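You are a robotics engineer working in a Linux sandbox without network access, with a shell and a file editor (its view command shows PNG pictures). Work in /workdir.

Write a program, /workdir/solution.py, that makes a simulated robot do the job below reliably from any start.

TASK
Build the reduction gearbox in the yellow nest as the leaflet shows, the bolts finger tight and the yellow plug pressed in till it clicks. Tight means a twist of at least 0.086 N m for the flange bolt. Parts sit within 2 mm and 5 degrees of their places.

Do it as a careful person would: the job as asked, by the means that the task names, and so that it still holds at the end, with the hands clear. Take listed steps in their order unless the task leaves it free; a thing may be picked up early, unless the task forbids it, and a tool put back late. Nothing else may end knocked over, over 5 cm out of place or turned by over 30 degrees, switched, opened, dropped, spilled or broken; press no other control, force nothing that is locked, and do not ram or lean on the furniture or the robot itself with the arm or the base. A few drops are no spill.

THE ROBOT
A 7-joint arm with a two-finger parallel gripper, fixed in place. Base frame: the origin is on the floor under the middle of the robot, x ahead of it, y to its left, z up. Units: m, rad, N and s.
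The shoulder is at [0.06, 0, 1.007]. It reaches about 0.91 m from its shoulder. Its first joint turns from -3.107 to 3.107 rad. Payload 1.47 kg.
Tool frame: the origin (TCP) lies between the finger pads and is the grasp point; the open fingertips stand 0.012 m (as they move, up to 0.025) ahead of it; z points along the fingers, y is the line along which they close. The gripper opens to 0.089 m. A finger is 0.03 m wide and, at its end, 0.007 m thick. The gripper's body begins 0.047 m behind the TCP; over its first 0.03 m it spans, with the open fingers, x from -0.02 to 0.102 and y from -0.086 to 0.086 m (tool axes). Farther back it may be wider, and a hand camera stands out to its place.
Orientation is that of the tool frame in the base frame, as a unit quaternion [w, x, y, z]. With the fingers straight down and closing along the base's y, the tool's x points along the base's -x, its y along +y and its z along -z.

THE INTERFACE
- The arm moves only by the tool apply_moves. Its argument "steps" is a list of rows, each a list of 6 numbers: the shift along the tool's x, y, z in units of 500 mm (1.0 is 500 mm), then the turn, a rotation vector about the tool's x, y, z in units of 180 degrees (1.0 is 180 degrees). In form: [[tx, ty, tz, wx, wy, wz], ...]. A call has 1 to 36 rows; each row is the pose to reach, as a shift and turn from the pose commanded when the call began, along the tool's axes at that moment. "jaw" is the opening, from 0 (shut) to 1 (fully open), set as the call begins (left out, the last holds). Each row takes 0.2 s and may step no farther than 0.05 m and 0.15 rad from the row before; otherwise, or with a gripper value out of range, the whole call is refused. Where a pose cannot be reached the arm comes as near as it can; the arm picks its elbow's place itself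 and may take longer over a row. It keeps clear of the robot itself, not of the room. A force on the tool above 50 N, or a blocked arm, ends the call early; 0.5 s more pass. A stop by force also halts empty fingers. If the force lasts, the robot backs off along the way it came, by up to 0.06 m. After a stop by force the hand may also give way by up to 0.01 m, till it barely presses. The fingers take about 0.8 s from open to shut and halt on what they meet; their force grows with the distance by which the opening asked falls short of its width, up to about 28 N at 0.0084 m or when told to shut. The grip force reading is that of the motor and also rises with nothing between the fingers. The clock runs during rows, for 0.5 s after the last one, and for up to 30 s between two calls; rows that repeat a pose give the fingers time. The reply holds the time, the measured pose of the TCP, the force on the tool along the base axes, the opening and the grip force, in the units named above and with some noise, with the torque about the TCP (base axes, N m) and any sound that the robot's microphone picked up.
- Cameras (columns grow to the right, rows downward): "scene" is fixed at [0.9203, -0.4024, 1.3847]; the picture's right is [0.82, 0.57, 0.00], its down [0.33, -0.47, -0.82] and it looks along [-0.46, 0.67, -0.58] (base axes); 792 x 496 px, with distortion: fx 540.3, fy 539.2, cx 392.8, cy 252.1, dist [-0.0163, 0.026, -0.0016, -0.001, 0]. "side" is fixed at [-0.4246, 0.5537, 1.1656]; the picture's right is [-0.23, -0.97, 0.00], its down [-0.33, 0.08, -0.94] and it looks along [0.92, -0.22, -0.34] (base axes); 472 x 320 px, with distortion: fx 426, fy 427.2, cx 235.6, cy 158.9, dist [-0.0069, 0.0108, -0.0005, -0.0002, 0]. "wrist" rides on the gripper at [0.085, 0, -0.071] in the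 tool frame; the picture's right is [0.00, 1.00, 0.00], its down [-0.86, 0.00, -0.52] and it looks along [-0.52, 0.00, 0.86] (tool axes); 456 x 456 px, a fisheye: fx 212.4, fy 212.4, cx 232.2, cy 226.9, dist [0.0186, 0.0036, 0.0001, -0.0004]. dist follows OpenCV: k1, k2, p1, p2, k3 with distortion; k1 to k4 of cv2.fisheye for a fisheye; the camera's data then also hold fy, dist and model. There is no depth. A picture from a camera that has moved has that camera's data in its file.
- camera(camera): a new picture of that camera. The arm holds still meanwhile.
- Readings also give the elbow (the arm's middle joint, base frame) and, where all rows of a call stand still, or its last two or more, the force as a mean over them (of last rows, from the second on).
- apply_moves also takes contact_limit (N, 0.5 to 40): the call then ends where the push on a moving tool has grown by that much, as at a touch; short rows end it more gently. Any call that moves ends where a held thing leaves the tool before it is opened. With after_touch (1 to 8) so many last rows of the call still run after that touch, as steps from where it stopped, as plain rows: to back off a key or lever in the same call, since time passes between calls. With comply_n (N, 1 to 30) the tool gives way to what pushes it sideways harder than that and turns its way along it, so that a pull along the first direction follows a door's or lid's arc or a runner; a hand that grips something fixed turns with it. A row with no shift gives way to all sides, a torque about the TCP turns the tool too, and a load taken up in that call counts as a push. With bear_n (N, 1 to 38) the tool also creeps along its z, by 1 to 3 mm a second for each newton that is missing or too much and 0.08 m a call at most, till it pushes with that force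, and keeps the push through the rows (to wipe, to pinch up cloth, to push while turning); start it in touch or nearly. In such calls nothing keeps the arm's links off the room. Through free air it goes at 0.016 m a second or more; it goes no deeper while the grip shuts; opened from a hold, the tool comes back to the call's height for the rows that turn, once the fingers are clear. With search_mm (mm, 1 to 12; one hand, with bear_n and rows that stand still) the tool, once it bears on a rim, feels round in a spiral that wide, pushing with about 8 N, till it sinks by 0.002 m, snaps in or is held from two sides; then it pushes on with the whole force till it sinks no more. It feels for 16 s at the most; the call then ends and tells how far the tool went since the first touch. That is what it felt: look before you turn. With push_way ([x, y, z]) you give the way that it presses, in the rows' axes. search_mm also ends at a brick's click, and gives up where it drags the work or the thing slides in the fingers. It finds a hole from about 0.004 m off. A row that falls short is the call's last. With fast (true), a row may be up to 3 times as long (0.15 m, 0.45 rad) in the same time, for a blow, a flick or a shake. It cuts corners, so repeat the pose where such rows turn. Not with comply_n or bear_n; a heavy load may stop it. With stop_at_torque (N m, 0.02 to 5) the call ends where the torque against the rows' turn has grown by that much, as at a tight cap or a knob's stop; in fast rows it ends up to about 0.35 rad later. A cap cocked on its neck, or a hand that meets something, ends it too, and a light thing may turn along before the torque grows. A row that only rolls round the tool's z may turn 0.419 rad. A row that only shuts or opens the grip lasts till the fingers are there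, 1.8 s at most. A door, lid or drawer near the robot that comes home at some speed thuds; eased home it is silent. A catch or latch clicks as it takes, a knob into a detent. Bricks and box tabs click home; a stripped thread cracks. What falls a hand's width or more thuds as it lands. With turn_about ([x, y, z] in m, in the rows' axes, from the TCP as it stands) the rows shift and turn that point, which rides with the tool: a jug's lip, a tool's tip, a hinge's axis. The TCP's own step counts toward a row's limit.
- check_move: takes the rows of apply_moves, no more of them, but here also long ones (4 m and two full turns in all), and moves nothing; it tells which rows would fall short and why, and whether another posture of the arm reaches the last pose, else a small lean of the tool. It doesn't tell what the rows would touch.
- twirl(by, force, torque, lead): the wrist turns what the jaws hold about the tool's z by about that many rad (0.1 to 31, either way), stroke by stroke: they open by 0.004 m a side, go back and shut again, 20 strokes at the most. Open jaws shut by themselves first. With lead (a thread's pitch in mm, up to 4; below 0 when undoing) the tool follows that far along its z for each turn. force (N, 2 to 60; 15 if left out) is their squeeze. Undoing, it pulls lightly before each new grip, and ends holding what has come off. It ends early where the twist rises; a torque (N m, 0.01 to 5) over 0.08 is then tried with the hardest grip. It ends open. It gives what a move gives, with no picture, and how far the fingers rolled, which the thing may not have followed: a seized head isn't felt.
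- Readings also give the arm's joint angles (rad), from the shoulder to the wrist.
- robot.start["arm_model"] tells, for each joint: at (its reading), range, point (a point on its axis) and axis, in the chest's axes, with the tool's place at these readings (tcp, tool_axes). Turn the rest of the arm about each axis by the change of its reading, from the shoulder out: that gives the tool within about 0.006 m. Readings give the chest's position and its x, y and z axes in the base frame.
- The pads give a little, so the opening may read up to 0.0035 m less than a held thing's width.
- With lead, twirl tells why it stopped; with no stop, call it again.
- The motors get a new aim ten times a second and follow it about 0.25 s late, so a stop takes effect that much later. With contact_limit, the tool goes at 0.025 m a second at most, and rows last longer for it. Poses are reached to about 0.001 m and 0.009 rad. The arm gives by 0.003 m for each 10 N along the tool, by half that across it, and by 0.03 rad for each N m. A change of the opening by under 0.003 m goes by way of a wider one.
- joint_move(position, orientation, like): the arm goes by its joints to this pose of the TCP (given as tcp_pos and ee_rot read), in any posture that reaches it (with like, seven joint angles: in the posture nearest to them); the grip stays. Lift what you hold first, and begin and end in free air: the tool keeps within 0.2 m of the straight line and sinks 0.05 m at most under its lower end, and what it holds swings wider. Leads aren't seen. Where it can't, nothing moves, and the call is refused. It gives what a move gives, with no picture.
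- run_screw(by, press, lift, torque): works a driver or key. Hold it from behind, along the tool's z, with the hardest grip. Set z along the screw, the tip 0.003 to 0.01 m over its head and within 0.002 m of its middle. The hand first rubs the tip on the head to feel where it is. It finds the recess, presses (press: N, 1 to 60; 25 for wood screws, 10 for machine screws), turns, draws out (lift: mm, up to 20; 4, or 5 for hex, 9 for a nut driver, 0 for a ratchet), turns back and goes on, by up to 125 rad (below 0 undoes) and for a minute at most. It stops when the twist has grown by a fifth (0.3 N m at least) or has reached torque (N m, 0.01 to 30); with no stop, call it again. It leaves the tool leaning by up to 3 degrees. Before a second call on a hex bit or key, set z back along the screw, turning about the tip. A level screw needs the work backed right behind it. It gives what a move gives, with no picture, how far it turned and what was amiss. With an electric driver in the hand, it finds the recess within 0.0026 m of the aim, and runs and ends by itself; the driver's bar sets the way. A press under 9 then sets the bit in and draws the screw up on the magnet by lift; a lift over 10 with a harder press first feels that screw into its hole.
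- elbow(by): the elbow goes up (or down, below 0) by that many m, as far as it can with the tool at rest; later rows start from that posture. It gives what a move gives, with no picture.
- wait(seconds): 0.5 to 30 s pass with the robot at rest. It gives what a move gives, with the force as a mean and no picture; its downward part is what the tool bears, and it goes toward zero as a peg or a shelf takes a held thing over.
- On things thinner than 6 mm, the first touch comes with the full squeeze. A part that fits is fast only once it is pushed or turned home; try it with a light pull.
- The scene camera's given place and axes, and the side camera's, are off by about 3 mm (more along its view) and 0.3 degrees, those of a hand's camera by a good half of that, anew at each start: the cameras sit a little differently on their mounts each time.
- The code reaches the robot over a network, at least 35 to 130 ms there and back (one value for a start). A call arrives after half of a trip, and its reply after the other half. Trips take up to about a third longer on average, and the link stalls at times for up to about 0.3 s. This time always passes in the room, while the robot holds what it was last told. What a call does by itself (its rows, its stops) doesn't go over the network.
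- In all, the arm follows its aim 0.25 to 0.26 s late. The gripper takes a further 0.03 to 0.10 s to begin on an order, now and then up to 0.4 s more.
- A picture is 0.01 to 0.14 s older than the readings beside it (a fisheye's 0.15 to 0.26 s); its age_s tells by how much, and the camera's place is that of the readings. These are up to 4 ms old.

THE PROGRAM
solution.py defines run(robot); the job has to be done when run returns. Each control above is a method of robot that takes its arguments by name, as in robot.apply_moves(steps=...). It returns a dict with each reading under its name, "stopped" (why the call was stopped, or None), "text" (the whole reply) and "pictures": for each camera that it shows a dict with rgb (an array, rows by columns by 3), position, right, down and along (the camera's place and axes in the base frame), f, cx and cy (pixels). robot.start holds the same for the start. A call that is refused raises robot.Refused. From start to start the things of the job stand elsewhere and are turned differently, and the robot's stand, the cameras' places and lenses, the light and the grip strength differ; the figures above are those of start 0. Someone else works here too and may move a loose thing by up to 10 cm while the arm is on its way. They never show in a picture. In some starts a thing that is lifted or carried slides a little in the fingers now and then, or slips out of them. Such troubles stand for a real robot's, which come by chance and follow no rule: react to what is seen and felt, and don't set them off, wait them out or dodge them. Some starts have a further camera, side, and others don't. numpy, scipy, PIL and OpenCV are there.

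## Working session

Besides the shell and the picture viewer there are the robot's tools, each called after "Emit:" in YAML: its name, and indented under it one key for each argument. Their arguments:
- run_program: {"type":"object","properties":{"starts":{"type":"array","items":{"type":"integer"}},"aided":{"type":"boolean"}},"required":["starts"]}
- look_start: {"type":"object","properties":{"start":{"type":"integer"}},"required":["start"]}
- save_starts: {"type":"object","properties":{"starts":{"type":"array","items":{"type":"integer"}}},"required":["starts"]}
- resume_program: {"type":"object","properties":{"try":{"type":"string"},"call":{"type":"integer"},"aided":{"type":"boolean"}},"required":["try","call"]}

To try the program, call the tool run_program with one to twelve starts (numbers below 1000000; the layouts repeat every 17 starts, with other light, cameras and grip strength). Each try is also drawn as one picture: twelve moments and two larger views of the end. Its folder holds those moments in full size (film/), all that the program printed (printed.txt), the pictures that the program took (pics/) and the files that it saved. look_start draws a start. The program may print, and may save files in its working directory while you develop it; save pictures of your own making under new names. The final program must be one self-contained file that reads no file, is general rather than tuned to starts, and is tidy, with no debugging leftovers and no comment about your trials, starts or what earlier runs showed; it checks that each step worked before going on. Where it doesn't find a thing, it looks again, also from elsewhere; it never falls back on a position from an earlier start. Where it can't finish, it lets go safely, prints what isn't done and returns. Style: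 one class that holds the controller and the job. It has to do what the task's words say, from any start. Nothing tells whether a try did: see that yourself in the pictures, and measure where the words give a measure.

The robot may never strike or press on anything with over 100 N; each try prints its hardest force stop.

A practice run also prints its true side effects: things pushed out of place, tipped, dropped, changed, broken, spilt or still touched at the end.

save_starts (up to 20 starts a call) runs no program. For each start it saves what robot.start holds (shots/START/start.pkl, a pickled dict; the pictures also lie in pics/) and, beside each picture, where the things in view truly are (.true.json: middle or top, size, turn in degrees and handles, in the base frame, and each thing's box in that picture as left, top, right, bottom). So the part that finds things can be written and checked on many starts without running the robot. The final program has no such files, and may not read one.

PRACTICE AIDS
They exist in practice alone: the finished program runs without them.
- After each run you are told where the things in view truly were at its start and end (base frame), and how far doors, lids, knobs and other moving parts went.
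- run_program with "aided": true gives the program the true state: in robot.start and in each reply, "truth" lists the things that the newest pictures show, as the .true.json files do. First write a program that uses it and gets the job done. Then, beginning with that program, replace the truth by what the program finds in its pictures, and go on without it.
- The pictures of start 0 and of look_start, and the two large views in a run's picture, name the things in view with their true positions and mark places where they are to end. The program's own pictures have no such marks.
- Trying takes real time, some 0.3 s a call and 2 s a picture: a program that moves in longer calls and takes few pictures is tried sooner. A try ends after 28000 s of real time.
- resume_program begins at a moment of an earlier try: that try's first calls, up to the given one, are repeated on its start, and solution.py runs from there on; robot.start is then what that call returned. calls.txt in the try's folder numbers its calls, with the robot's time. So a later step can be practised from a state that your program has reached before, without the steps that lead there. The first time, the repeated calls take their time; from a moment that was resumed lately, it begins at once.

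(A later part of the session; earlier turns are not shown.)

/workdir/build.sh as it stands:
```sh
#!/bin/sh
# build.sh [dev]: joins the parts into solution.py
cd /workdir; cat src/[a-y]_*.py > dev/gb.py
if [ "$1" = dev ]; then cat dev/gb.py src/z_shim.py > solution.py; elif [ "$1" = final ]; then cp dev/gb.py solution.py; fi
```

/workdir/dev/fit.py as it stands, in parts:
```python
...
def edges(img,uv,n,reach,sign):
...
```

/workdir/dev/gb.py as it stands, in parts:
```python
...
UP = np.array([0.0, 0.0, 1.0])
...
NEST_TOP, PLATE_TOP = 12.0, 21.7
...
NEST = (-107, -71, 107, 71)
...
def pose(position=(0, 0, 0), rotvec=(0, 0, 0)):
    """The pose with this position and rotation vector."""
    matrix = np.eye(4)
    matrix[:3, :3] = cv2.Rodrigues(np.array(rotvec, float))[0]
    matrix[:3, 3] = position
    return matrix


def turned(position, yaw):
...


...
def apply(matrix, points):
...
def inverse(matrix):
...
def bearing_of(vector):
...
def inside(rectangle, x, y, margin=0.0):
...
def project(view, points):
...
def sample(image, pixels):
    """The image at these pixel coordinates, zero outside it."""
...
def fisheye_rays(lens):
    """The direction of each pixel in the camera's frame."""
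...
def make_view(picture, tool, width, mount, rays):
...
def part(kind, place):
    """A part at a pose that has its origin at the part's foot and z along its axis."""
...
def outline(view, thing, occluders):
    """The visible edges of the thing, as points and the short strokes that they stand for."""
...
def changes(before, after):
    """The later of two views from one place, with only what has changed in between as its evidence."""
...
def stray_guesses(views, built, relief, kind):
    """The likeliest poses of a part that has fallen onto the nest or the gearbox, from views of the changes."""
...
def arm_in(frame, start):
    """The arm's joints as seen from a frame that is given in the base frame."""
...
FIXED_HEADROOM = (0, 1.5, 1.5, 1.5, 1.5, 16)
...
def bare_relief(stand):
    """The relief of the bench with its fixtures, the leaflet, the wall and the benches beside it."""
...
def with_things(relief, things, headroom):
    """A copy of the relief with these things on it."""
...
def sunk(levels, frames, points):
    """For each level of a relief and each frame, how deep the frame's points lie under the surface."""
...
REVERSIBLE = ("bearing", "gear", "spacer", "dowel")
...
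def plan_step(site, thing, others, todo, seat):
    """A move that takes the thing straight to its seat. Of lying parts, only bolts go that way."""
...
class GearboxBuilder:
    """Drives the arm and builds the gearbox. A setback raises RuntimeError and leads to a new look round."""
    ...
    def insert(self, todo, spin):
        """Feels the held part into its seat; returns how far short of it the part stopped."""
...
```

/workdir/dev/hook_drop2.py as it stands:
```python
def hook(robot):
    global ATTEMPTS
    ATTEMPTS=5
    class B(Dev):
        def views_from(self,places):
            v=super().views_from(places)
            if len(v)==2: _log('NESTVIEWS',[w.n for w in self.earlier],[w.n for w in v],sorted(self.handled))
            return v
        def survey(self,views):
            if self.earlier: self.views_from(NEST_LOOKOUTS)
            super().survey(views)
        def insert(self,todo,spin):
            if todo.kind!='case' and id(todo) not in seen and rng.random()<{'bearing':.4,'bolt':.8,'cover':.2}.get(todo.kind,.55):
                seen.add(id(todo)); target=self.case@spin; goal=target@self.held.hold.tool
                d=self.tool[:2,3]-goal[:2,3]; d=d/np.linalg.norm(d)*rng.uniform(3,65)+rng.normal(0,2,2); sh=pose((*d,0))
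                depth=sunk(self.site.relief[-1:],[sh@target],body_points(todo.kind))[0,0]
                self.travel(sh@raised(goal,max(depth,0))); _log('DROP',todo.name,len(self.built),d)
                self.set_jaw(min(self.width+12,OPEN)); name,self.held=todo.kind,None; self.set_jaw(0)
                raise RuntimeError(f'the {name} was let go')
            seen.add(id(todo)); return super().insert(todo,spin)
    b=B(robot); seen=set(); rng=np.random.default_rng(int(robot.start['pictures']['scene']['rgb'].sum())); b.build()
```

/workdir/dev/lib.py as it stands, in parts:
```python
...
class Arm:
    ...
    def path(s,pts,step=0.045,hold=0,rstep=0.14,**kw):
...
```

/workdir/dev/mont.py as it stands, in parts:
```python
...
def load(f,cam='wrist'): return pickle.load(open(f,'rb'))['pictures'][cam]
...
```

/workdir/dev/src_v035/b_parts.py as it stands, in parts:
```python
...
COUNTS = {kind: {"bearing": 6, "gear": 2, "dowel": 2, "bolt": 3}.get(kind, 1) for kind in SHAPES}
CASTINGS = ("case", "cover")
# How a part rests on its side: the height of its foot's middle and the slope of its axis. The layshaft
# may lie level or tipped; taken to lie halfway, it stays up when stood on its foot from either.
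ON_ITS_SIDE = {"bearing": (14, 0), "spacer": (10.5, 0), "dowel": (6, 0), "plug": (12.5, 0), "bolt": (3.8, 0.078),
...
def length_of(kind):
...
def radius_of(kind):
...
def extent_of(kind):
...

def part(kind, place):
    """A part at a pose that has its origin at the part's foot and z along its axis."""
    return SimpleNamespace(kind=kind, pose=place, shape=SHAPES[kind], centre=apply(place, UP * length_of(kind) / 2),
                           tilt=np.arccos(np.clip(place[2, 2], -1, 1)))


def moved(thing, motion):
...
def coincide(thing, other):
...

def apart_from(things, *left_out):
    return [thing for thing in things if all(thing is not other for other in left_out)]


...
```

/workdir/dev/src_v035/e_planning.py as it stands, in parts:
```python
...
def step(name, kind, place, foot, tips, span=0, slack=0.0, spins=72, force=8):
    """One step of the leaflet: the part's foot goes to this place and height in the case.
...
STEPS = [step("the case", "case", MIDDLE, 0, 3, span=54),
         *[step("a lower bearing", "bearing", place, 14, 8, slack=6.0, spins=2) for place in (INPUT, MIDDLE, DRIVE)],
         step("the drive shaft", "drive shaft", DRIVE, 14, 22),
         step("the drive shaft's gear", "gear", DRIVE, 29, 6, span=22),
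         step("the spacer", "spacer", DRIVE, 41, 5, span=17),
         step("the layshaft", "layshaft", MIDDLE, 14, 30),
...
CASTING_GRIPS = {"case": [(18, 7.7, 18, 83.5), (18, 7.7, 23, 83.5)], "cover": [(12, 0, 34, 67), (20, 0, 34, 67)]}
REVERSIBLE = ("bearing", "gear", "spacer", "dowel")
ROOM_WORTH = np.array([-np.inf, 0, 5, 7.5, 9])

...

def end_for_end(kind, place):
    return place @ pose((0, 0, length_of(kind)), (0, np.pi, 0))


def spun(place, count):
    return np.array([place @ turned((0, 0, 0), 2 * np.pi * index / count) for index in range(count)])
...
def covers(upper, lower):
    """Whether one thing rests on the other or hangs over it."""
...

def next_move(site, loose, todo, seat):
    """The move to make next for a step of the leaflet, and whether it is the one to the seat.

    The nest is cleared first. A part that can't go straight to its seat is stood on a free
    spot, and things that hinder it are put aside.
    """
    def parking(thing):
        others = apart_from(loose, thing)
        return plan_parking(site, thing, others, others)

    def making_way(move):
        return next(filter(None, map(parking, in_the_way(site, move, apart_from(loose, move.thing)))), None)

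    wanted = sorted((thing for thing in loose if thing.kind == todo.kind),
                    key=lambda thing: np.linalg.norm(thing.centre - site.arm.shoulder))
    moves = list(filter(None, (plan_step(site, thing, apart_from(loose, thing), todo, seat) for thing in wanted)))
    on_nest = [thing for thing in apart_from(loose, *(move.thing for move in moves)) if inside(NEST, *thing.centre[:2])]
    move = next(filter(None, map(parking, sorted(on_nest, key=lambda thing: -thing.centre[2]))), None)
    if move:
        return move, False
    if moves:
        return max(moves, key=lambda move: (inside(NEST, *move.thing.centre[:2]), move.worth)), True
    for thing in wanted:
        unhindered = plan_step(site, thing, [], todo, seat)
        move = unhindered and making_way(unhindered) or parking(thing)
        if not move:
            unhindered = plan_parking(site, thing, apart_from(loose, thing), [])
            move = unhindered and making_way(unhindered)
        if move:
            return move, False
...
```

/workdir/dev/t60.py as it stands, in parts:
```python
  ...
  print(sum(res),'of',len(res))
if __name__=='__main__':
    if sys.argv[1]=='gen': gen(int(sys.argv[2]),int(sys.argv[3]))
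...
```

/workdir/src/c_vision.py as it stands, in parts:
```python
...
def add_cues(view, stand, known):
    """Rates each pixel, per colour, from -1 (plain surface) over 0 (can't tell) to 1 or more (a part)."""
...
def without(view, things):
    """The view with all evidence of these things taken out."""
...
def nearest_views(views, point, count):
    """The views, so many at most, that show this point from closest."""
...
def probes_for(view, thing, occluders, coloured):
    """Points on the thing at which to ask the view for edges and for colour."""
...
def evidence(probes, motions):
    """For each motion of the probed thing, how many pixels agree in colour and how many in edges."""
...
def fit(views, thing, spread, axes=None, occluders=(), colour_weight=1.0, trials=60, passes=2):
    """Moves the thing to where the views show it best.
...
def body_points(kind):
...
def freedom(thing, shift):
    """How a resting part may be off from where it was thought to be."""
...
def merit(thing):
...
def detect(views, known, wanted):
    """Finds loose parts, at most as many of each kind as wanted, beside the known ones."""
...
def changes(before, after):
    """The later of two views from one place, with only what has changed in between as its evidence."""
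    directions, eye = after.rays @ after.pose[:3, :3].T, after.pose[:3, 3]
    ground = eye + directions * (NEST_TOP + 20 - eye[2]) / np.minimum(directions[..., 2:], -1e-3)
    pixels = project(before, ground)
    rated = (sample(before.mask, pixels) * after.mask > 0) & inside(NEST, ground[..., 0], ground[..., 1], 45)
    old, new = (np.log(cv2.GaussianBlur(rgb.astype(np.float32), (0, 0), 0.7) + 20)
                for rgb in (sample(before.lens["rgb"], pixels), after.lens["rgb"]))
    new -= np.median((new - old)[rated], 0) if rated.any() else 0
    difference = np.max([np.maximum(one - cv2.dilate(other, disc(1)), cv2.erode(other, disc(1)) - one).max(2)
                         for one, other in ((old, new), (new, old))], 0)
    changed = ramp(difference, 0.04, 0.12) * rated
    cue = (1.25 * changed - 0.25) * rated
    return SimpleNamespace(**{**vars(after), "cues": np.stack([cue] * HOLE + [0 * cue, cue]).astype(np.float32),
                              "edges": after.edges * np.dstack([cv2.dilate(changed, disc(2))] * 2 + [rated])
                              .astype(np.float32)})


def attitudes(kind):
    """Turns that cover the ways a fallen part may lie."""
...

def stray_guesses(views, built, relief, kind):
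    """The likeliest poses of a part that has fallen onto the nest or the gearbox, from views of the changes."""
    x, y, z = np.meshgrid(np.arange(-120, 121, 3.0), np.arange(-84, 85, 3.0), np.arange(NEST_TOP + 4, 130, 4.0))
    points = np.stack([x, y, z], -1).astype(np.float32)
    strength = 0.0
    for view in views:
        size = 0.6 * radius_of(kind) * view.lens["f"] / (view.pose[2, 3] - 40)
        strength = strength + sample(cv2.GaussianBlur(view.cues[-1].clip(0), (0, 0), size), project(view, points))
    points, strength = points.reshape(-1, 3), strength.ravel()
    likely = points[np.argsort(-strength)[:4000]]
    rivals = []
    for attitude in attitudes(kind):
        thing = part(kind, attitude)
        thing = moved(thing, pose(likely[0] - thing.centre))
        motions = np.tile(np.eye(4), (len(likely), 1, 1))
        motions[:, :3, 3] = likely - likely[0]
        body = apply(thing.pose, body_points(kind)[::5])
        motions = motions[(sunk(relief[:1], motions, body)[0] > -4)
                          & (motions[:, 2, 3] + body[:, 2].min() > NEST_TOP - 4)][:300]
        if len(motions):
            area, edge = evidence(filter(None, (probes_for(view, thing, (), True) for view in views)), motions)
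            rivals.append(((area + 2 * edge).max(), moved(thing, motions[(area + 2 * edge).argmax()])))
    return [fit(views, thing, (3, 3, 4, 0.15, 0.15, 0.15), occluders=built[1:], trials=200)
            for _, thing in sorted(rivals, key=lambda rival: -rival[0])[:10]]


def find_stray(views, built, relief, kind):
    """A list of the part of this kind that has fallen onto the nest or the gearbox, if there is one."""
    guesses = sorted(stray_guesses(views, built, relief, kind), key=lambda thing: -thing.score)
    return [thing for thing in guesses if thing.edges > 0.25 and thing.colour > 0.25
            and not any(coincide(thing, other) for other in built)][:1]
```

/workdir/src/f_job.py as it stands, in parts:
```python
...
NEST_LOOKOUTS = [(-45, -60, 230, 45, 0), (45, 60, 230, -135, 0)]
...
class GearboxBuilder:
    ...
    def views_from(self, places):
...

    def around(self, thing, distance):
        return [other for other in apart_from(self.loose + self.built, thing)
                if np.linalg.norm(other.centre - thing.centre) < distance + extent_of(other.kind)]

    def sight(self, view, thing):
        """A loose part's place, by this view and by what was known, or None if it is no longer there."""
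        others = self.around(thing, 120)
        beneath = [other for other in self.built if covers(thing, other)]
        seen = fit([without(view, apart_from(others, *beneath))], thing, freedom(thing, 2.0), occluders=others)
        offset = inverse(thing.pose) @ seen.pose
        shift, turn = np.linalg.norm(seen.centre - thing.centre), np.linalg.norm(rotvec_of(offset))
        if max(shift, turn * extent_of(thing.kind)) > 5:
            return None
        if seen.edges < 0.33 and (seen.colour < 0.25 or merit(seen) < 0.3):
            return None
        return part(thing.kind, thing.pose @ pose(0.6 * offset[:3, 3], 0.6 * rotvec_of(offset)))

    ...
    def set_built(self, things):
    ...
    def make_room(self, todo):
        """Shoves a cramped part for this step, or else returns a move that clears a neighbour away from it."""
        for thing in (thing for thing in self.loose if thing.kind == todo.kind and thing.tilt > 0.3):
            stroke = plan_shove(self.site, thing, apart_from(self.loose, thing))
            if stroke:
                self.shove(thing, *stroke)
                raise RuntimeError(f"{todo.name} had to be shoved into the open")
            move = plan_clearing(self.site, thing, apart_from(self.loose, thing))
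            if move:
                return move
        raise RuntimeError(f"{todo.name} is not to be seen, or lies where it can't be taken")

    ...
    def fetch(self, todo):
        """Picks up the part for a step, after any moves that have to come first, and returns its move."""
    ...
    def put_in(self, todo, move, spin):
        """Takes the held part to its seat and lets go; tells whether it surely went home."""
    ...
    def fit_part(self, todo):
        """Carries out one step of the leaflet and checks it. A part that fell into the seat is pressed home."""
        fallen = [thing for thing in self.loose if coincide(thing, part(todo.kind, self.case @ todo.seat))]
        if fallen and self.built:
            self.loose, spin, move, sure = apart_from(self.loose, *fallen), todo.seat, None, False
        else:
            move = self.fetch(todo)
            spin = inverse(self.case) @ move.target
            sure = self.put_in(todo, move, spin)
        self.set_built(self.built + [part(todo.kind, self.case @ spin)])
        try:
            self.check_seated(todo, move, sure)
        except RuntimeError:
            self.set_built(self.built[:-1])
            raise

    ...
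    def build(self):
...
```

```bash
cd /workdir; grep -n "^def " dev/ds.py; cat > dev/st.py <<'E'
import sys; sys.path.insert(0,'/workdir/dev')
from ds import *
import time
NAMES={'lower reducer case':'case','reducer cover':'cover','sealed ball bearing':'bearing','splined input shaft':'input shaft','short layshaft':'layshaft','plain drive shaft':'drive shaft','reducer gear':'gear','brass spacer tube':'spacer','black dowel':'dowel'}
np.set_printoptions(suppress=True,precision=1,linewidth=200)
_R={}
def ld(run,n):
    run=glob.glob(f'/workdir/runs/{run}')[0]
    d=pickle.load(open(f'{run}/views/{n}.pkl','rb')); lens=dict(d['lens'],rgb=cv2.imread(f'{run}/views/{n}.png')[...,::-1].copy())
    if run not in _R: _R[run]=fisheye_rays(lens)
    v=make_view(lens,d['tool'],d['width'],d['mount'],_R[run]); v.d=d
    return v
CASES=[('036_start1',21,38,'bearing'),('036_start1',42,59,'bearing'),('036_start1',82,99,'drive shaft'),('036_start1',82,116,'drive shaft'),('036_start1',122,139,'gear'),('036_start1',122,156,'gear'),
('036_start5',29,46,'bearing'),('036_start5',50,65,'drive shaft'),('036_start5',90,107,'spacer'),('036_start5',136,153,'input shaft'),
('036_start8',31,48,'drive shaft'),('036_start8',31,64,'drive shaft'),('036_start8',86,104,'gear'),('036_start8',116,131,'gear'),
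('036_start12',17,34,'bearing'),('036_start12',17,70,'bearing'),('036_start12',137,154,'gear'),
('036_start1',63,78,'bearing'),('036_start12',110,125,'bearing'),('036_start12',158,173,'spacer'),('036_start8',31,80,'drive shaft'),('036_start5',117,132,'gear')]
def case(i):
    run,a,b,kind=CASES[i]; A=[ld(run,a),ld(run,a+1)]; B=[ld(run,b),ld(run,b+1)]; d=B[0].d
    built=[part(*t) for t in d['built']]
    tr=[(apply(inverse(d['bench']),np.array(t['centre'])*1e3),t) for v in B for t in v.d['truth'] if NAMES.get(t['name'])==kind]
    tr=[(c,t) for c,t in tr if inside(NEST,c[0],c[1],45) and not any(o.kind==kind and np.linalg.norm(o.centre-c)<5 for o in built)]
    tr=min(tr,key=lambda x:np.hypot(*x[0][:2])) if tr else None
    bare=bare_relief(d['stand'])
    return SimpleNamespace(run=run,A=A,B=B,built=built,kind=kind,bare=bare,relief=with_things(bare,built,FIXED_HEADROOM),true=tr,d=d,b=b)
def draw(v,things,centre,img=None,half=70,size=280):
    im=cv2.resize((v.lens['rgb'] if img is None else img),None,fx=3,fy=3,interpolation=cv2.INTER_CUBIC).copy()
    for t in things:
        p,_=outline(SimpleNamespace(**{**vars(v),'edges':np.ones_like(v.edges)}),t,[])
        for x,y in zip(*project(v,p)): cv2.circle(im,(int(3*x+1),int(3*y+1)),1,(255,0,255),-1)
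    u,w=[float(q[0]) for q in project(v,np.array([centre]))]
    return cv2.resize(cv2.getRectSubPix(im,(6*half,6*half),(3*u,3*w)),(size,size),interpolation=cv2.INTER_AREA)
def save(rows,f='/workdir/v/m.png'): cv2.imwrite(f,np.vstack([np.hstack(r) for r in rows])[...,::-1])
E
cat > dev/t70.py <<'E'
from st import *
rows=[]
for i in map(int,sys.argv[1:]):
    c=case(i); V=[changes(a,b) for a,b in zip(c.A,c.B)]
    g=sorted(stray_guesses(V,c.built,c.relief,c.kind),key=lambda t:-t.score)[:1]
    print(i,c.kind,c.true and (c.true[0],c.true[1].get('tilt')),[(t.centre,round(np.degrees(t.tilt)),round(t.colour,2),round(t.edges,2)) for t in g])
    ce=c.true[0] if c.true else np.array([0,0,30.])
    rows.append([x for v in V for x in (draw(v,g,ce),draw(v,[],ce,np.dstack([(v.cues[-1].clip(-.25,1)*200+50).astype(np.uint8)]*3)))])
save(rows)
E
cd dev; python3 t70.py 4 9 13 16
```

```text
5:def truths(i):
10:def tool_of(tcp,q):
12:def survey(i,fresh=False):
22:def lab(im,s): cv2.putText(im,s,(3,16),0,0.5,(0,255,255),1); return im
23:def bgr(v): return np.ascontiguousarray(v.lens['rgb'][...,::-1])
30:def true_things(T,F):
39:def crop(v,c,things=(),half=50,size=300,occ=()):
48:def runview(run,n,cues=True):
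55:def cueimg(v,ch=-1):
4 gear (array([-17. , -12.1,  44. ]), 0) [(array([-16.7, -12.9,  42.1]), 5, np.float64(0.9), np.float64(0.37))]
9 input shaft (array([ -24.5, -100.5,   19. ]), 93) [(array([-27.5, -84.2,  13.2]), 144, np.float64(0.98), np.float64(0.11))]
13 gear (array([-36.9,  31.7,  36. ]), 60) [(array([-37.1,  31.5,  31.7]), 57, np.float64(1.0), np.float64(0.25))]
16 gear (array([-0.1, -0.3, 44. ]), 180) [(array([-0.3,  1.7, 39.9]), 17, np.float64(0.92), np.float64(0.34))]
```

View /workdir/v/m.png

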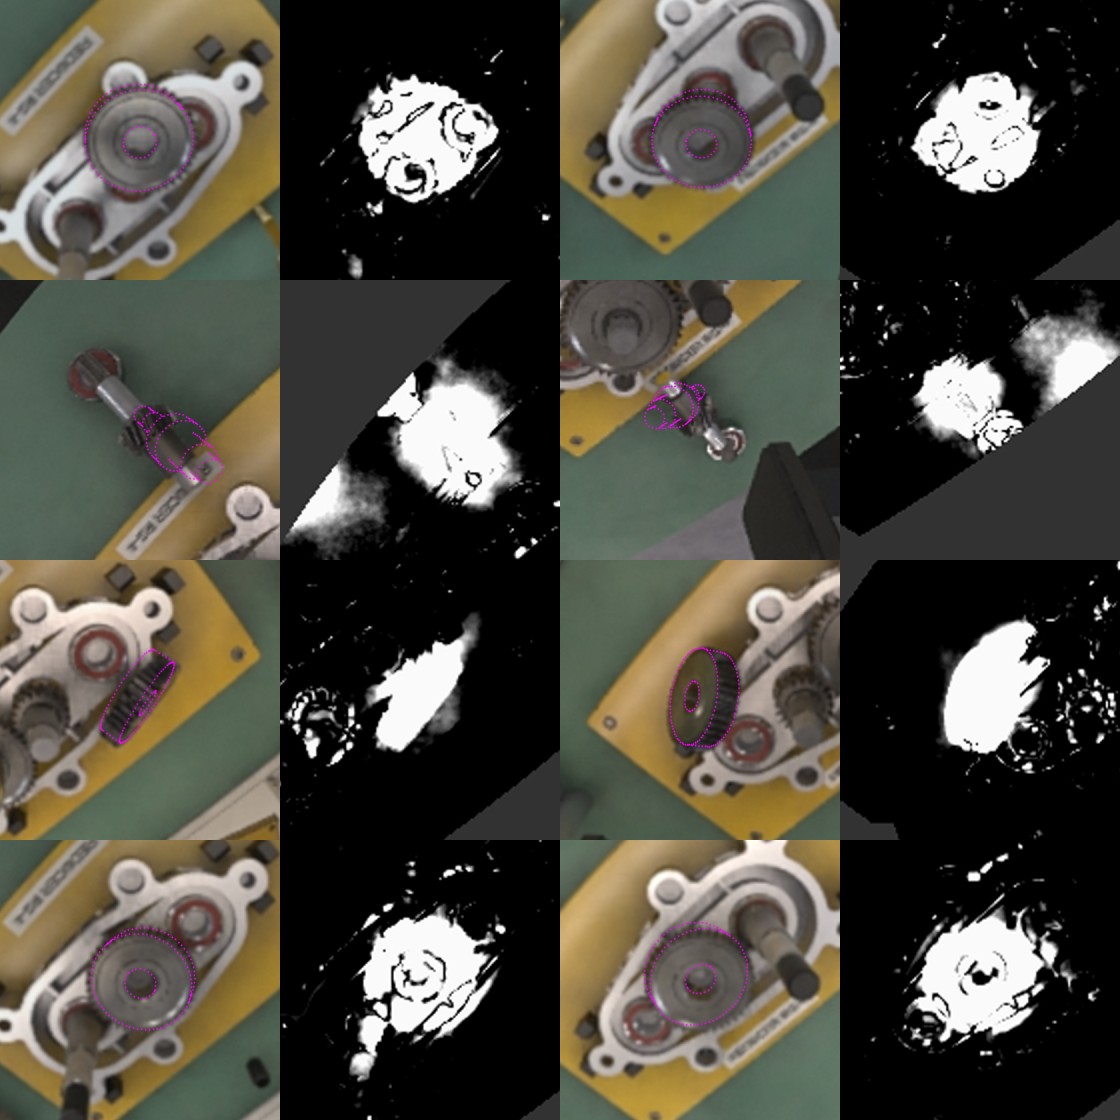

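```bash
cd /workdir; python3 - <<'E'
p='src/c_vision.py'; s=open(p).read()
s=s.replace("inside(NEST, ground[..., 0], ground[..., 1], 45)","inside(NEST, ground[..., 0], ground[..., 1], 80)")
s=s.replace("np.arange(-120, 121, 3.0), np.arange(-84, 85, 3.0), np.arange(NEST_TOP + 4, 130, 4.0))","np.arange(-150, 151, 3.0), np.arange(-114, 115, 3.0), np.arange(6, 130, 4.0))")
s=s.replace("""        motions = motions[(sunk(relief[:1], motions, body)[0] > -4)
                          & (motions[:, 2, 3] + body[:, 2].min() > NEST_TOP - 4)][:300]
""","""        motions = motions[sunk(relief[:1], motions, body)[0] > -4][:300]
""")
open(p,'w').write(s)
E
./build.sh; cat >> dev/st.py <<'E'
def tourviews(c):
    V=[ld(c.run,n) for n in range(c.b-14,c.b)]
    V=[v for v in V if all(np.linalg.norm(v.pose[:3,3]-b.pose[:3,3])>10 for b in c.B) and v.width_ok] if 0 else [v for v in V if all(np.linalg.norm(v.pose[:3,3]-b.pose[:3,3])>10 for b in c.B) and v.d['width']>85]
    return V[-12:]
def err(c,t):
    if not c.true: return f'[{t.centre} t{np.degrees(t.tilt):.0f}]'
    tt=c.true[1].get('tilt') or 0; a=np.degrees(t.tilt)
    if c.kind in REVERSIBLE: tt=min(tt,180-tt); a=min(a,180-a)
    e=t.centre-c.true[0]
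    return f'{np.hypot(*e[:2]):4.1f}/{e[2]:+4.1f}/{a-tt:+3.0f}'
E
cat > dev/t71.py <<'E'
from st import *
from multiprocessing import Pool
def one(i):
    c=case(i); V=[changes(a,b) for a,b in zip(c.A,c.B)]
    G=sorted(stray_guesses(V,c.built,c.relief,c.kind),key=lambda t:-t.score)
    T=[SimpleNamespace(**{**vars(v),'cues':0*V[0].cues}) for v in nearest_views(tourviews(c),G[0].centre,5)]
    out=f'{i:2} {c.kind[:8]:8} {err(c,G[0])} c{G[0].colour:.2f} e{G[0].edges:.2f} a{G[0].area:.0f}'
    for w in (1,0.3):
        H=sorted([fit(V+T,t,(1.5,1.5,3,.12,.12,.12),occluders=c.built[1:],colour_weight=w,trials=200) for t in G[:5]],key=lambda t:-t.score)
        out+=f' | {err(c,H[0])} c{H[0].colour:.2f} e{H[0].edges:.2f}'
    return out
if __name__=='__main__':
    cv2.setNumThreads(1)
    for o in Pool(2).imap(one,range(len(CASES))): print(o,flush=True)
E
cd dev; time OMP_NUM_THREADS=1 OPENBLAS_NUM_THREADS=1 python3 t71.py
```

```text
 0 bearing   1.4/-2.6/ -4 c0.81 e0.45 a1314 |  0.3/+0.4/ +3 c0.76 e0.42 |  0.2/+0.5/ +4 c0.75 e0.42
 1 bearing   1.0/-1.2/ +5 c0.93 e0.49 a954 |  0.7/-0.0/ +7 c0.91 e0.39 |  0.7/-0.2/ +5 c0.90 e0.39
 2 drive sh  0.6/+1.4/ -2 c0.87 e0.35 a2475 |  1.0/+0.3/ +1 c0.85 e0.31 |  1.0/+0.3/ -1 c0.84 e0.31
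 3 drive sh  1.4/+1.0/ -2 c0.91 e0.33 a2496 |  1.8/-0.7/ -2 c0.87 e0.29 |  1.3/+0.2/ -2 c0.89 e0.30
 4 gear      1.7/+0.7/+12 c0.90 e0.39 a3875 |  1.2/+0.8/ +5 c0.90 e0.43 |  1.4/+0.1/ +6 c0.88 e0.45
 5 gear      0.4/-0.8/ +9 c0.91 e0.36 a3850 |  0.8/-0.3/ +6 c0.88 e0.43 |  1.2/+0.3/ +5 c0.87 e0.43
 6 bearing   0.2/+0.0/ +8 c0.93 e0.49 a1026 |  0.2/-0.1/ +5 c0.94 e0.40 |  0.2/+0.1/ +7 c0.92 e0.40
 7 drive sh  0.5/+1.0/ +3 c0.89 e0.30 a1582 |  0.0/+0.0/ +1 c0.91 e0.29 |  0.1/-0.0/ +0 c0.89 e0.30
 8 spacer    0.6/-0.5/ -1 c0.94 e0.45 a948 |  0.4/+0.0/ +0 c0.93 e0.36 |  0.3/+0.0/ +0 c0.90 e0.37
 9 input sh  1.1/-0.9/ -2 c0.97 e0.24 a2140 |  0.3/-0.7/ +1 c0.96 e0.23 |  0.2/-0.3/ -0 c0.95 e0.24
10 drive sh  0.9/-1.6/ +1 c0.95 e0.29 a1840 |  1.1/-0.6/ +1 c0.93 e0.32 |  1.2/-0.5/ +0 c0.93 e0.33
11 drive sh  0.6/-0.9/ +0 c0.94 e0.31 a1767 |  1.4/-0.4/ -0 c0.93 e0.31 |  1.1/-0.6/ -0 c0.93 e0.32
12 gear      0.8/+1.0/ +4 c0.91 e0.40 a3872 |  1.8/+0.2/ +4 c0.91 e0.44 |  1.6/+0.5/ +5 c0.89 e0.45
13 gear      1.3/-0.2/ -0 c1.00 e0.47 a2107 |  0.6/-0.7/ -0 c1.00 e0.42 |  0.4/-0.2/ -0 c1.00 e0.42
14 bearing   0.9/-5.2/+18 c0.96 e0.36 a1251 |  0.9/-1.0/+15 c0.94 e0.32 |  0.7/-1.0/+14 c0.90 e0.33
15 bearing   3.3/-3.6/+29 c0.94 e0.40 a1179 |  0.2/-1.4/ +3 c0.94 e0.35 |  0.4/-0.9/ +3 c0.93 e0.36
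16 gear      2.5/-10.2/ +2 c0.96 e0.25 a3600 |  0.8/-0.8/ +6 c0.92 e0.42 |  0.6/-0.6/ +5 c0.90 e0.44
17 bearing   0.6/-0.1/ +4 c0.99 e0.50 a841 |  0.3/-0.2/ +4 c1.00 e0.43 |  0.4/-0.4/ +5 c0.99 e0.43
18 bearing   1.7/-0.3/+20 c-0.11 e0.16 a789 |  0.7/-0.6/ +7 c-0.13 e0.35 |  0.7/-0.5/ +8 c-0.13 e0.35
19 spacer   [[  68.8 -121.5    5. ] t79] c0.99 e0.04 a556 | [[  71.2 -123.2    0.6] t80] c1.00 e0.02 | [[  68.3 -121.4    4.9] t72] c1.00 e0.02
20 drive sh [[-165.1  -89.8   14.7] t52] c1.01 e0.22 a645 | [[-158.6  -87.7   22.7] t46] c0.72 e0.10 | [[-169.5 -114.8  -19.9] t149] c0.82 e0.15
21 gear     [[-7.7  3.9 -1.7] t81] c0.01 e-0.04 a703 | [[-8.1  5.8  1.3] t89] c-0.01 e0.03 | [[-7.2 -3.9 -6.6] t102] c-0.07 e0.07
real	1m28.836s
user	2m50.280s
sys	0m2.367s
```

```bash
cd /workdir; for s in 1 8 12; do grep -E "^ *(fit sight|sight )" runs/036_start$s/log.txt | sed 's/  */ /g' | grep -B1 -E "sight (gear|drive shaft|bearing|spacer)\[ ?-?[0-9]?[0-9]\.[0-9]* -?[0-9]?[0-9]\.[0-9]* [1-5][0-9]\." | cut -c1-170; done; grep -E "fit has_left" runs/036_start1/log.txt | tail -5 | sed 's/  */ /g'
```

```text
 sight bearing[ 216.5 -167.6 0. ] tilt0 c1.10 e0.42 a1260 => bearing[ 216.4 -167.8 0. ] tilt0 true-seen [-0.1 0.1 0.3]
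 fit sight bearing[-16.7 -11.2 34.6] tilt4 c1.06 e0.43 a846
 sight bearing[-16.9 -10.3 34.6] tilt4 c0.79 e0.47 a1314 => bearing[-16.8 -10.9 34.6] tilt4 true-seen [0.1 0. 1.7]
--
 sight bearing[ 100. -142.1 0. ] tilt0 c1.18 e0.54 a1880 => bearing[ 100.5 -142.2 0. ] tilt0 true-seen [-0.2 0. 0.3]
 fit sight bearing[ 34.5 -57. 12.1] tilt4 c-0.11 e0.42 a738
 sight bearing[ 34.5 -57. 12.1] tilt4 c0.92 e0.45 a1013 => bearing[ 34.5 -57. 12.1] tilt4 true-seen [-0.4 -0. 0.3]
--
 sight drive shaft[316.8 19. 10. ] tilt0 c0.95 e0.55 a2071 => drive shaft[317. 18.9 10. ] tilt0 true-seen [-0.2 0. 0.2]
 fit sight drive shaft[48.8 20.1 40.1] tilt88 c0.85 e0.09 a1360
 sight drive shaft[48.7 2.8 40.1] tilt88 c0.90 e0.30 a2275 => None true-seen [-1. -0.4 3.1]
 fit sight drive shaft[47.1 0.5 46.4] tilt91 c0.81 e0.39 a1280
 sight drive shaft[48.8 0.3 46.4] tilt91 c0.90 e0.38 a2450 => drive shaft[47.8 0.4 46.4] tilt91 true-seen [ 0.1 0.2 -0.4]
--
 sight gear[-324.1 -86.3 0. ] tilt0 c1.00 e0.57 a4725 => gear[-323.7 -85.6 0. ] tilt0 true-seen [-0.2 0. 0.2]
 fit sight gear[-23.6 -2.7 36.4] tilt5 c0.48 e0.15 a2772
 sight gear[-16.7 -13.4 36.4] tilt5 c0.90 e0.37 a3900 => None true-seen [-0.3 0.9 1.9]
 fit sight gear[-19.8 5.4 40.2] tilt12 c0.66 e0.12 a2700
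 sight gear[-14.3 -11.4 40.2] tilt12 c0.89 e0.38 a3958 => None true-seen [-1.5 -0.6 -1.9]
 fit sight gear[-26.5 2.7 38.2] tilt12 c0.70 e0.07 a2675
 sight gear[-15.8 -14.3 38.2] tilt12 c0.88 e0.41 a4000 => None true-seen [-0.8 1.1 0.2]
 fit sight gear[-12.3 5.7 40.5] tilt16 c0.68 e-0.01 a2208
 sight gear[-17. -10.8 40.5] tilt16 c0.90 e0.32 a4075 => None true-seen [-1.5 -1.7 -2.1]
 sight drive shaft[316.5 19. 10. ] tilt0 c0.94 e0.58 a2106 => drive shaft[316.8 19. 10. ] tilt0 true-seen [-0.1 0.1 0.2]
 fit sight drive shaft[79.8 9.1 21. ] tilt87 c0.69 e0.36 a1328
 sight drive shaft[79.2 9.9 21. ] tilt87 c0.93 e0.27 a1676 => drive shaft[79.6 9.4 21. ] tilt87 true-seen [ 0.1 -0.2 1.6]
--
 sight gear[-424.6 -109.3 0. ] tilt0 c1.00 e0.55 a2803 => gear[-423.7 -108.2 0. ] tilt0 true-seen [-1.3 -1. 0.2]
 fit sight gear[-14.6 12.6 40.3] tilt2 c0.72 e0.38 a2325
 sight gear[-16.3 11.7 40.3] tilt2 c0.93 e0.37 a3950 => gear[-15.2 12.2 40.3] tilt2 true-seen [-1. -0.9 -2. ]
 sight bearing[ 250. -110. 0.] tilt0 => bearing[ 250.7 -110.9 0. ] tilt0 true-seen [-0.3 -1. 0.3]
 fit sight bearing[-20.8 -3.8 32.4] tilt3 c0.91 e0.41 a801
 sight bearing[-20.9 -3.8 32.4] tilt3 c0.95 e0.40 a1260 => bearing[-20.8 -3.8 32.4] tilt3 true-seen [0.2 0.1 1.9]
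 fit has_left dowel[ 39.6 -120.3 0. ] tilt0 c1.15 e0.65 a188
 fit has_left bolt[-34. 81.3 0. ] tilt0 c1.10 e0.47 a624
 fit has_left cover[-235.3 42.7 -0. ] tilt0 c1.01 e0.59 a9196
 fit has_left spacer[-126.5 32.1 0. ] tilt0 c1.09 e0.73 a342
 fit has_left cover[-234.8 43.4 0. ] tilt0 c0.84 e0.53 a10600
```

```bash
cd /workdir; python3 - <<'E'
p='src/c_vision.py'; s=open(p).read()
i=s.index('def stray_guesses')
s=s[:i]+'''def stray_guesses(views, built, relief, kind):
    """The likeliest poses of a part that has fallen on or against the nest, from views of the changes."""
    x, y, z = np.meshgrid(np.arange(-141, 142, 3.0), np.arange(-105, 106, 3.0), np.arange(6, 130, 4.0))
    points, strength = np.stack([x, y, z], -1).reshape(len(x), -1, 3).astype(np.float32), 0.0
    for view in views:
        novelty = view.cues[-1].clip(0) * (0.15 + np.linalg.norm(view.edges[..., :2], axis=2))
        size = 0.6 * radius_of(kind) * view.lens["f"] / (view.pose[2, 3] - 40)
        strength = strength + sample(cv2.GaussianBlur(novelty, (0, 0), size), project(view, points))
    likely = points.reshape(-1, 3)[np.argsort(-strength.ravel())[:5000]]
    motions, rivals = np.array([pose(point - likely[0]) for point in likely]), []
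    for attitude in attitudes(kind):
        thing = part(kind, pose(likely[0] - part(kind, attitude).centre) @ attitude)
        resting = motions[sunk(relief[:1], motions, apply(thing.pose, body_points(kind)[::5]))[0] > -4][:400]
        if len(resting):
            area, edge = evidence(filter(None, (probes_for(view, thing, (), True) for view in views)), resting)
            rivals.append(((area + 2 * edge).max(), moved(thing, resting[(area + 2 * edge).argmax()])))
    rivals = [fit(views, thing, (3, 3, 4, 0.15, 0.15, 0.15), occluders=built[1:], trials=200)
              for _, thing in sorted(rivals, key=lambda rival: -rival[0])[:10]]
    return sorted(rivals, key=lambda thing: -thing.score)[:5]


def find_stray(changed, views, built, relief, kind):
    """The part of this kind that has fallen on or against the nest, or None.

    It is found in the views of the changes; the other views add their edges.
    """
    rivals = [thing for thing in stray_guesses(changed, built, relief, kind) if thing.colour > 0.5]
    if not rivals:
        return None
    views = changed + [SimpleNamespace(**{**vars(view), "cues": 0 * view.cues})
                       for view in nearest_views(views, rivals[0].centre, 5)]
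    refit = partial(fit, views, occluders=built[1:], colour_weight=0.4, trials=200)
    best = max((refit(thing, (1.5, 1.5, 3, 0.12, 0.12, 0.12)) for thing in rivals), key=lambda thing: thing.score)
    if best.tilt > np.pi / 2 and kind in REVERSIBLE:
        best = refit(part(kind, end_for_end(kind, best.pose)), np.zeros(6))
    if best.tilt < 0.4:
        level = turned(best.centre - UP * length_of(kind) / 2, bearing_of(best.pose[:, 0]))
        level = refit(part(kind, level), (1, 1, 1.5, 0, 0, 0))
        best = level if level.score > 0.85 * best.score else best
    plausible = best.colour > 0.5 and best.edges > 0.2 and not any(coincide(best, other) for other in built)
    return best if plausible and inside(NEST, *best.centre[:2], extent_of(kind)) else None
'''
open(p,'w').write(s)
p='src/e_planning.py'; s=open(p).read()
e='''def end_for_end(kind, place):
    return place @ pose((0, 0, length_of(kind)), (0, np.pi, 0))


'''
s=s.replace(e,'').replace('REVERSIBLE = ("bearing", "gear", "spacer", "dowel")\n','')
s=s.replace('''    wanted = sorted((thing for thing in loose if thing.kind == todo.kind),
                    key=lambda thing: np.linalg.norm(thing.centre - site.arm.shoulder))
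''','''    wanted = sorted(candidates(loose, todo.kind), key=lambda thing: np.linalg.norm(thing.centre - site.arm.shoulder))
''')
s=s.replace('''    on_nest = [thing for thing in apart_from(loose, *(move.thing for move in moves)) if inside(NEST, *thing.centre[:2])]
    move = next(filter(None, map(parking, sorted(on_nest, key=lambda thing: -thing.centre[2]))), None)
''','''    clutter = filter(on_nest, apart_from(loose, *(move.thing for move in moves)))
    move = next(filter(None, map(parking, sorted(clutter, key=lambda thing: -thing.centre[2]))), None)
''')
s=s.replace("return max(moves, key=lambda move: (inside(NEST, *move.thing.centre[:2]), move.worth)), True","return max(moves, key=lambda move: move.worth), True")
s=s.replace('''def next_move(site''','''def candidates(loose, kind):
    """The parts of a kind that may be used next; any that lie on the nest have to go first."""
    things = [thing for thing in loose if thing.kind == kind]
    return list(filter(on_nest, things)) or things


def next_move(site''')
open(p,'w').write(s)
p='src/b_parts.py'; s=open(p).read()
s=s.replace('CASTINGS = ("case", "cover")\n','CASTINGS = ("case", "cover")\nREVERSIBLE = ("bearing", "gear", "spacer", "dowel")\n')
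s=s.replace('def part(kind, place):',e+'def part(kind, place):')
s=s.replace('def apart_from(','''def on_nest(thing):
    return inside(NEST, *thing.centre[:2])


def apart_from(''')
open(p,'w').write(s)
p='src/f_job.py'; s=open(p).read()
a=s.index('    def survey('); b=s.index('    def around(')
s=s[:a]+'''    def strays(self, views):
        """The parts that have fallen on or against the nest during this step."""
        aside = [thing for thing in self.loose if not inside(NEST, *thing.centre[:2], extent_of(thing.kind))]
        changed = [without(changes(*pair), aside) for pair in zip(self.earlier, self.views_from(NEST_LOOKOUTS))]
        found = filter(None, (find_stray(changed, views, self.built, self.site.relief, kind) for kind in self.handled))
        return sorted(found, key=lambda thing: -thing.score)[:1]

    def survey(self, views):
        """Finds the parts that are still needed."""
        for view in views:
            add_cues(view, self.stand, self.built)
        strays = self.strays(views) if self.handled else []
        known = self.built + strays
        wanted = {kind: count - sum(thing.kind == kind for thing in known) for kind, count in COUNTS.items()}
        self.loose = strays + detect(views, known, wanted)

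'''+s[b:]
s=s.replace('''        beneath = [other for other in self.built if covers(thing, other)]
        seen = fit([without(view, apart_from(others, *beneath))], thing, freedom(thing, 2.0), occluders=others)
''','''        if self.built and on_nest(thing):                     # colours tell little there
            seen = fit([view], thing, freedom(thing, 0.8), occluders=others, colour_weight=0)
            faint = seen.edges < 0.15
        else:
            seen = fit([without(view, others)], thing, freedom(thing, 2.0), occluders=others)
            faint = seen.edges < 0.33 and (seen.colour < 0.25 or merit(seen) < 0.3)
''')
s=s.replace('''        if max(shift, turn * extent_of(thing.kind)) > 5:
            return None
        if seen.edges < 0.33 and (seen.colour < 0.25 or merit(seen) < 0.3):
            return None
''','''        if faint or max(shift, turn * extent_of(thing.kind)) > 5:
            return None
''')
s=s.replace("for thing in (thing for thing in self.loose if thing.kind == todo.kind and thing.tilt > 0.3):","for thing in (thing for thing in candidates(self.loose, todo.kind) if thing.tilt > 0.3):")
open(p,'w').write(s)
E
./build.sh; sed -n 1,12p dev/t34.py; grep -n "def show" -A6 dev/t34.py; cat > dev/t72.py <<'E'
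from st import *
from t34 import show
from multiprocessing import Pool
def one(i):
    c=case(i); loose=[part(*t) for t in c.d['loose']]
    aside=[t for t in loose if not inside(NEST,*t.centre[:2],extent_of(t.kind))]
    V=[without(changes(a,b),aside) for a,b in zip(c.A,c.B)]; T=tourviews(c)
    for v in T: v.cues=0*V[0].cues
    t=find_stray(V,T,c.built,c.relief,c.kind)
    out=f'{i:2} {c.kind[:8]:8} '
    if t is None: return out+'None '+str(c.true and c.true[0])
    sv=pickle.load(open(sorted(glob.glob(f'/workdir/runs/{c.run}/survey*.pkl'))[0],'rb'))
    site=SimpleNamespace(arm=arm_in(c.d['bench'],sv['start']),relief=c.relief,failed=[])
    todo=STEPS[len(c.built)]; loose=[o for o in loose if not (o.kind==t.kind and np.linalg.norm(o.centre-t.centre)<30)]+[t]
    mv,fin=next_move(site,loose,todo,c.d['case']@todo.seat)
    pickle.dump((t.pose,[(o.kind,o.pose) for o in loose]),open(f'/workdir/data/stray{i}.pkl','wb'))
    return out+f'{err(c,t)} c{t.colour:.2f} e{t.edges:.2f} t{np.degrees(t.tilt):.0f} '+(f'{mv.thing.kind} {mv.thing is t} seat={fin} worth {mv.worth:.1f}' if mv else 'NO MOVE')
if __name__=='__main__':
    cv2.setNumThreads(1)
    for o in Pool(2).imap(one,list(map(int,sys.argv[1:])) or range(len(CASES))): print(o,flush=True)
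E
cd dev; time OMP_NUM_THREADS=1 OPENBLAS_NUM_THREADS=1 python3 t72.py
```

```text
from ds import *
def site_of(i):
    F,m,V=survey(i); st=pickle.load(open(f'/workdir/shots/{i}/start.pkl','rb'))
    bare=bare_relief(find_leaflet(V)); return SimpleNamespace(arm=arm_in(F,st),relief=bare,bare=bare,failed=[])
def show(site,mv):
    a,b=mv.start@mv.hold.tool,mv.target@mv.hold.tool
    tip=mv.hold.tool@pose((0,0,fingertip(mv.hold.width)))
    return '%s(%.0f,%.0f) lean%.0f/%.0f tip(%.0f,%.0f) w%.1f'%(mv.thing.kind[:6],*mv.thing.centre[:2],np.degrees(np.arccos(-a[2,2].clip(-1,1))),np.degrees(np.arccos(-b[2,2].clip(-1,1))),tip[0,3],tip[2,3],mv.worth)
def play(site,loose,verbose):
    built=[]; case=pose((0,0,12)); out=[]; n=0
    for todo in STEPS:
        for k in range(8):
5:def show(site,mv):
6-    a,b=mv.start@mv.hold.tool,mv.target@mv.hold.tool
7-    tip=mv.hold.tool@pose((0,0,fingertip(mv.hold.width)))
8-    return '%s(%.0f,%.0f) lean%.0f/%.0f tip(%.0f,%.0f) w%.1f'%(mv.thing.kind[:6],*mv.thing.centre[:2],np.degrees(np.arccos(-a[2,2].clip(-1,1))),np.degrees(np.arccos(-b[2,2].clip(-1,1))),tip[0,3],tip[2,3],mv.worth)
9-def play(site,loose,verbose):
10-    built=[]; case=pose((0,0,12)); out=[]; n=0
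11-    for todo in STEPS:
 0 bearing   0.9/-0.2/ -9 c0.75 e0.37 t0 bearing True seat=True worth 17.0
 1 bearing   0.5/+0.2/ +0 c0.90 e0.38 t0 bearing True seat=True worth 13.1
 2 drive sh  1.2/+0.7/ -1 c0.86 e0.31 t92 drive shaft True seat=False worth 13.2
 3 drive sh  1.2/-0.1/ -1 c0.89 e0.30 t92 drive shaft True seat=False worth 12.9
 4 gear      0.8/+0.2/ +0 c0.88 e0.43 t0 gear True seat=True worth 19.0
 5 gear      0.8/+0.4/ +0 c0.87 e0.41 t0 gear True seat=True worth 19.0
 6 bearing   0.3/-0.3/ +0 c0.89 e0.40 t0 bearing True seat=True worth 14.7
 7 drive sh  0.3/+0.2/ -0 c0.89 e0.30 t96 drive shaft True seat=False worth 5.1
 8 spacer    0.3/+0.2/ +0 c0.87 e0.36 t89 spacer True seat=False worth 4.4
 9 input sh None [ -24.5 -100.5   19. ]
10 drive sh  0.7/-0.2/ +0 c0.93 e0.31 t85 drive shaft True seat=False worth 9.8
11 drive sh  1.0/-0.6/ -0 c0.94 e0.32 t85 drive shaft True seat=False worth 9.5
12 gear      0.9/-0.2/ +0 c0.90 e0.43 t0 gear True seat=True worth 19.2
13 gear      0.4/-0.0/ -0 c1.00 e0.42 t60 gear True seat=False worth 8.8
14 bearing   0.4/-0.1/ +0 c0.91 e0.32 t0 bearing True seat=True worth 17.0
15 bearing   0.3/-1.0/ +0 c0.94 e0.36 t0 bearing True seat=True worth 17.1
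16 gear      0.9/-0.5/ +0 c0.89 e0.43 t0 gear True seat=True worth 17.4
17 bearing  None [125.8 -23.4   6. ]
18 bearing  None [111.6  95.9   6. ]
19 spacer   None None
20 drive sh None None
21 gear     None None
real	1m53.119s
user	3m35.510s
sys	0m4.395s
```

```bash
cd /workdir; python3 - <<'E'
p='src/f_job.py'; s=open(p).read()
a=s.index('    def strays('); b=s.index('    def around(')
s=s[:a]+'''    def survey(self, views):
        """Finds the parts that are still needed. One that was handled and is not plain to see may lie on the nest."""
        def parts_beside(known):
            wanted = {kind: count - sum(thing.kind == kind for thing in known) for kind, count in COUNTS.items()}
            return detect(views, known, wanted)

        for view in views:
            add_cues(view, self.stand, self.built)
        self.loose = parts_beside(self.built)
        plain = [thing for thing in self.loose if thing.edges > 0.36]
        lost = [kind for kind in self.handled if sum(thing.kind == kind for thing in plain + self.built) < COUNTS[kind]]
        if lost:
            changed = [without(changes(*pair), plain) for pair in zip(self.earlier, self.views_from(NEST_LOOKOUTS))]
            found = filter(None, (find_stray(changed, views, self.built, self.site.relief, kind) for kind in lost))
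            stray = max(found, key=lambda thing: thing.score, default=None)
            if stray:
                self.loose = [stray] + parts_beside(self.built + [stray])

'''+s[b:]
open(p,'w').write(s)
E
./build.sh; cat > dev/t73.py <<'E'
from st import *
from t34 import show
from multiprocessing import Pool
import gb
def one(i):
    c=case(i); T=tourviews(c)
    sv=pickle.load(open(sorted(glob.glob(f'/workdir/runs/{c.run}/survey*.pkl'))[0],'rb'))
    b=GearboxBuilder.__new__(GearboxBuilder); b.stand=c.d['stand']; b.built=c.built; b.handled={c.kind}; b.earlier=c.A; used=[]
    b.views_from=lambda p:used.append(1) or c.B
    site=b.site=SimpleNamespace(arm=arm_in(c.d['bench'],sv['start']),relief=c.relief,failed=[])
    b.survey(T)
    ts=[t for t in b.loose if t.kind==c.kind]; n=sum(COUNTS.values())-len(c.built)-len(b.loose)
    out=f'{i:2} {c.kind[:8]:8} nest{len(used)} short{n} '
    if not ts: return out+'None '+str(c.true and c.true[0])
    t=min(ts,key=lambda t:np.linalg.norm(t.centre-(c.true[0] if c.true else 0)))
    todo=STEPS[len(c.built)]
    mv,fin=next_move(site,b.loose,todo,c.d['case']@todo.seat)
    return out+f'{err(c,t)} c{t.colour:.2f} e{t.edges:.2f} t{np.degrees(t.tilt):.0f} '+(f'{mv.thing.kind} {mv.thing is t} seat={fin} worth {mv.worth:.1f}' if mv else 'NO MOVE')
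if __name__=='__main__':
    cv2.setNumThreads(1)
    for o in Pool(2).imap(one,list(map(int,sys.argv[1:])) or range(len(CASES))): print(o,flush=True)
E
cd dev; time OMP_NUM_THREADS=1 OPENBLAS_NUM_THREADS=1 python3 t73.py
```

```text
 0 bearing  nest1 short0  0.9/-0.2/ -9 c0.75 e0.37 t0 bearing True seat=True worth 17.0
 1 bearing  nest1 short0  0.5/+0.2/ +0 c0.90 e0.38 t0 bearing True seat=True worth 13.1
 2 drive sh nest1 short0  1.2/+0.7/ -1 c0.86 e0.31 t92 drive shaft True seat=False worth 13.2
 3 drive sh nest1 short0  1.2/-0.1/ -1 c0.89 e0.30 t92 drive shaft True seat=False worth 12.9
 4 gear     nest1 short0  0.8/+0.2/ +0 c0.88 e0.43 t0 gear True seat=True worth 19.0
 5 gear     nest1 short0  0.8/+0.4/ +0 c0.87 e0.41 t0 gear True seat=True worth 19.0
 6 bearing  nest1 short0  0.3/-0.3/ +0 c0.89 e0.40 t0 bearing True seat=True worth 14.7
 7 drive sh nest1 short0  0.3/+0.2/ -0 c0.89 e0.30 t96 drive shaft True seat=False worth 5.1
 8 spacer   nest1 short0  0.3/+0.2/ +0 c0.87 e0.36 t89 spacer True seat=False worth 4.4
 9 input sh nest1 short0  0.2/-0.4/ -1 c0.96 e0.24 t92 input shaft True seat=False worth 10.7
10 drive sh nest1 short0  0.7/-0.2/ +0 c0.93 e0.31 t85 drive shaft True seat=False worth 9.8
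11 drive sh nest1 short0  1.0/-0.6/ -0 c0.94 e0.32 t85 drive shaft True seat=False worth 9.5
12 gear     nest1 short0  0.9/-0.2/ +0 c0.90 e0.43 t0 gear True seat=True worth 19.2
13 gear     nest1 short0  0.4/-0.0/ -0 c1.00 e0.42 t60 gear True seat=False worth 8.8
14 bearing  nest1 short0  0.4/-0.1/ +0 c0.91 e0.32 t0 bearing True seat=True worth 17.0
15 bearing  nest1 short0  0.3/-1.0/ +0 c0.94 e0.36 t0 bearing True seat=True worth 17.1
16 gear     nest1 short0  0.9/-0.5/ +0 c0.89 e0.43 t0 gear True seat=True worth 17.4
17 bearing  nest0 short0  0.4/-0.3/ +0 c1.22 e0.40 t0 bearing False seat=True worth 17.0
18 bearing  nest0 short0  0.4/-0.3/ +0 c1.12 e0.43 t0 bearing False seat=True worth 17.0
19 spacer   nest1 short1 [[227.4 -68.   10.5] t90] c1.09 e0.30 t90 bearing False seat=False worth 23.3
20 drive sh nest1 short0 [[-188.8  -94.9    8.3] t94] c0.91 e0.30 t94 drive shaft True seat=False worth 13.4
21 gear     nest0 short0 [[-388.3 -102.     5.8] t0] c1.00 e0.51 t0 gear True seat=True worth 22.2
real	7m29.346s
user	14m32.986s
sys	0m11.577s
```

```bash
cd /workdir; python3 - <<'E'
p='src/f_job.py'; s=open(p).read()
a=s.index('        fallen = [thing for thing in self.loose if coincide'); b=s.index('        self.set_built(self.built + [part(todo.kind, self.case @ spin)])')
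s=s[:a]+'''        seat = self.case @ todo.seat
        fallen = [thing for thing in self.loose if self.built and coincide(thing, part(todo.kind, seat))]
        self.loose = apart_from(self.loose, *fallen)
        move = plan_step(self.site, fallen[0], self.loose, todo, seat) if fallen else self.fetch(todo)
        spin = inverse(self.case) @ (move.target if move else seat)
        sure = not fallen and self.put_in(todo, move, spin)
'''+s[b:]
open(p,'w').write(s)
s=open('dev/hook_drop2.py').read()
s=s.replace("""        def survey(self,views):
            if self.earlier: self.views_from(NEST_LOOKOUTS)
            super().survey(views)
""","").replace("todo.kind!='case' and id(todo) not in seen and rng.random()<{'bearing':.4,'bolt':.8,'cover':.2}.get(todo.kind,.55)","len(self.built)>=first and id(todo) not in seen and rng.random()<{'bearing':.4,'bolt':.7,'cover':.3,'plug':1}.get(todo.kind,.5)")
s=s.replace("b.build()","first=int(rng.choice([10,13,16])); b.build()").replace("ATTEMPTS=5","ATTEMPTS=4")
open('dev/hook_drop3.py','w').write(s)
E
cp dev/hook_drop3.py dev/hook.py; ./build.sh dev; python3 -c "import solution"
```

```text
(no output)
```

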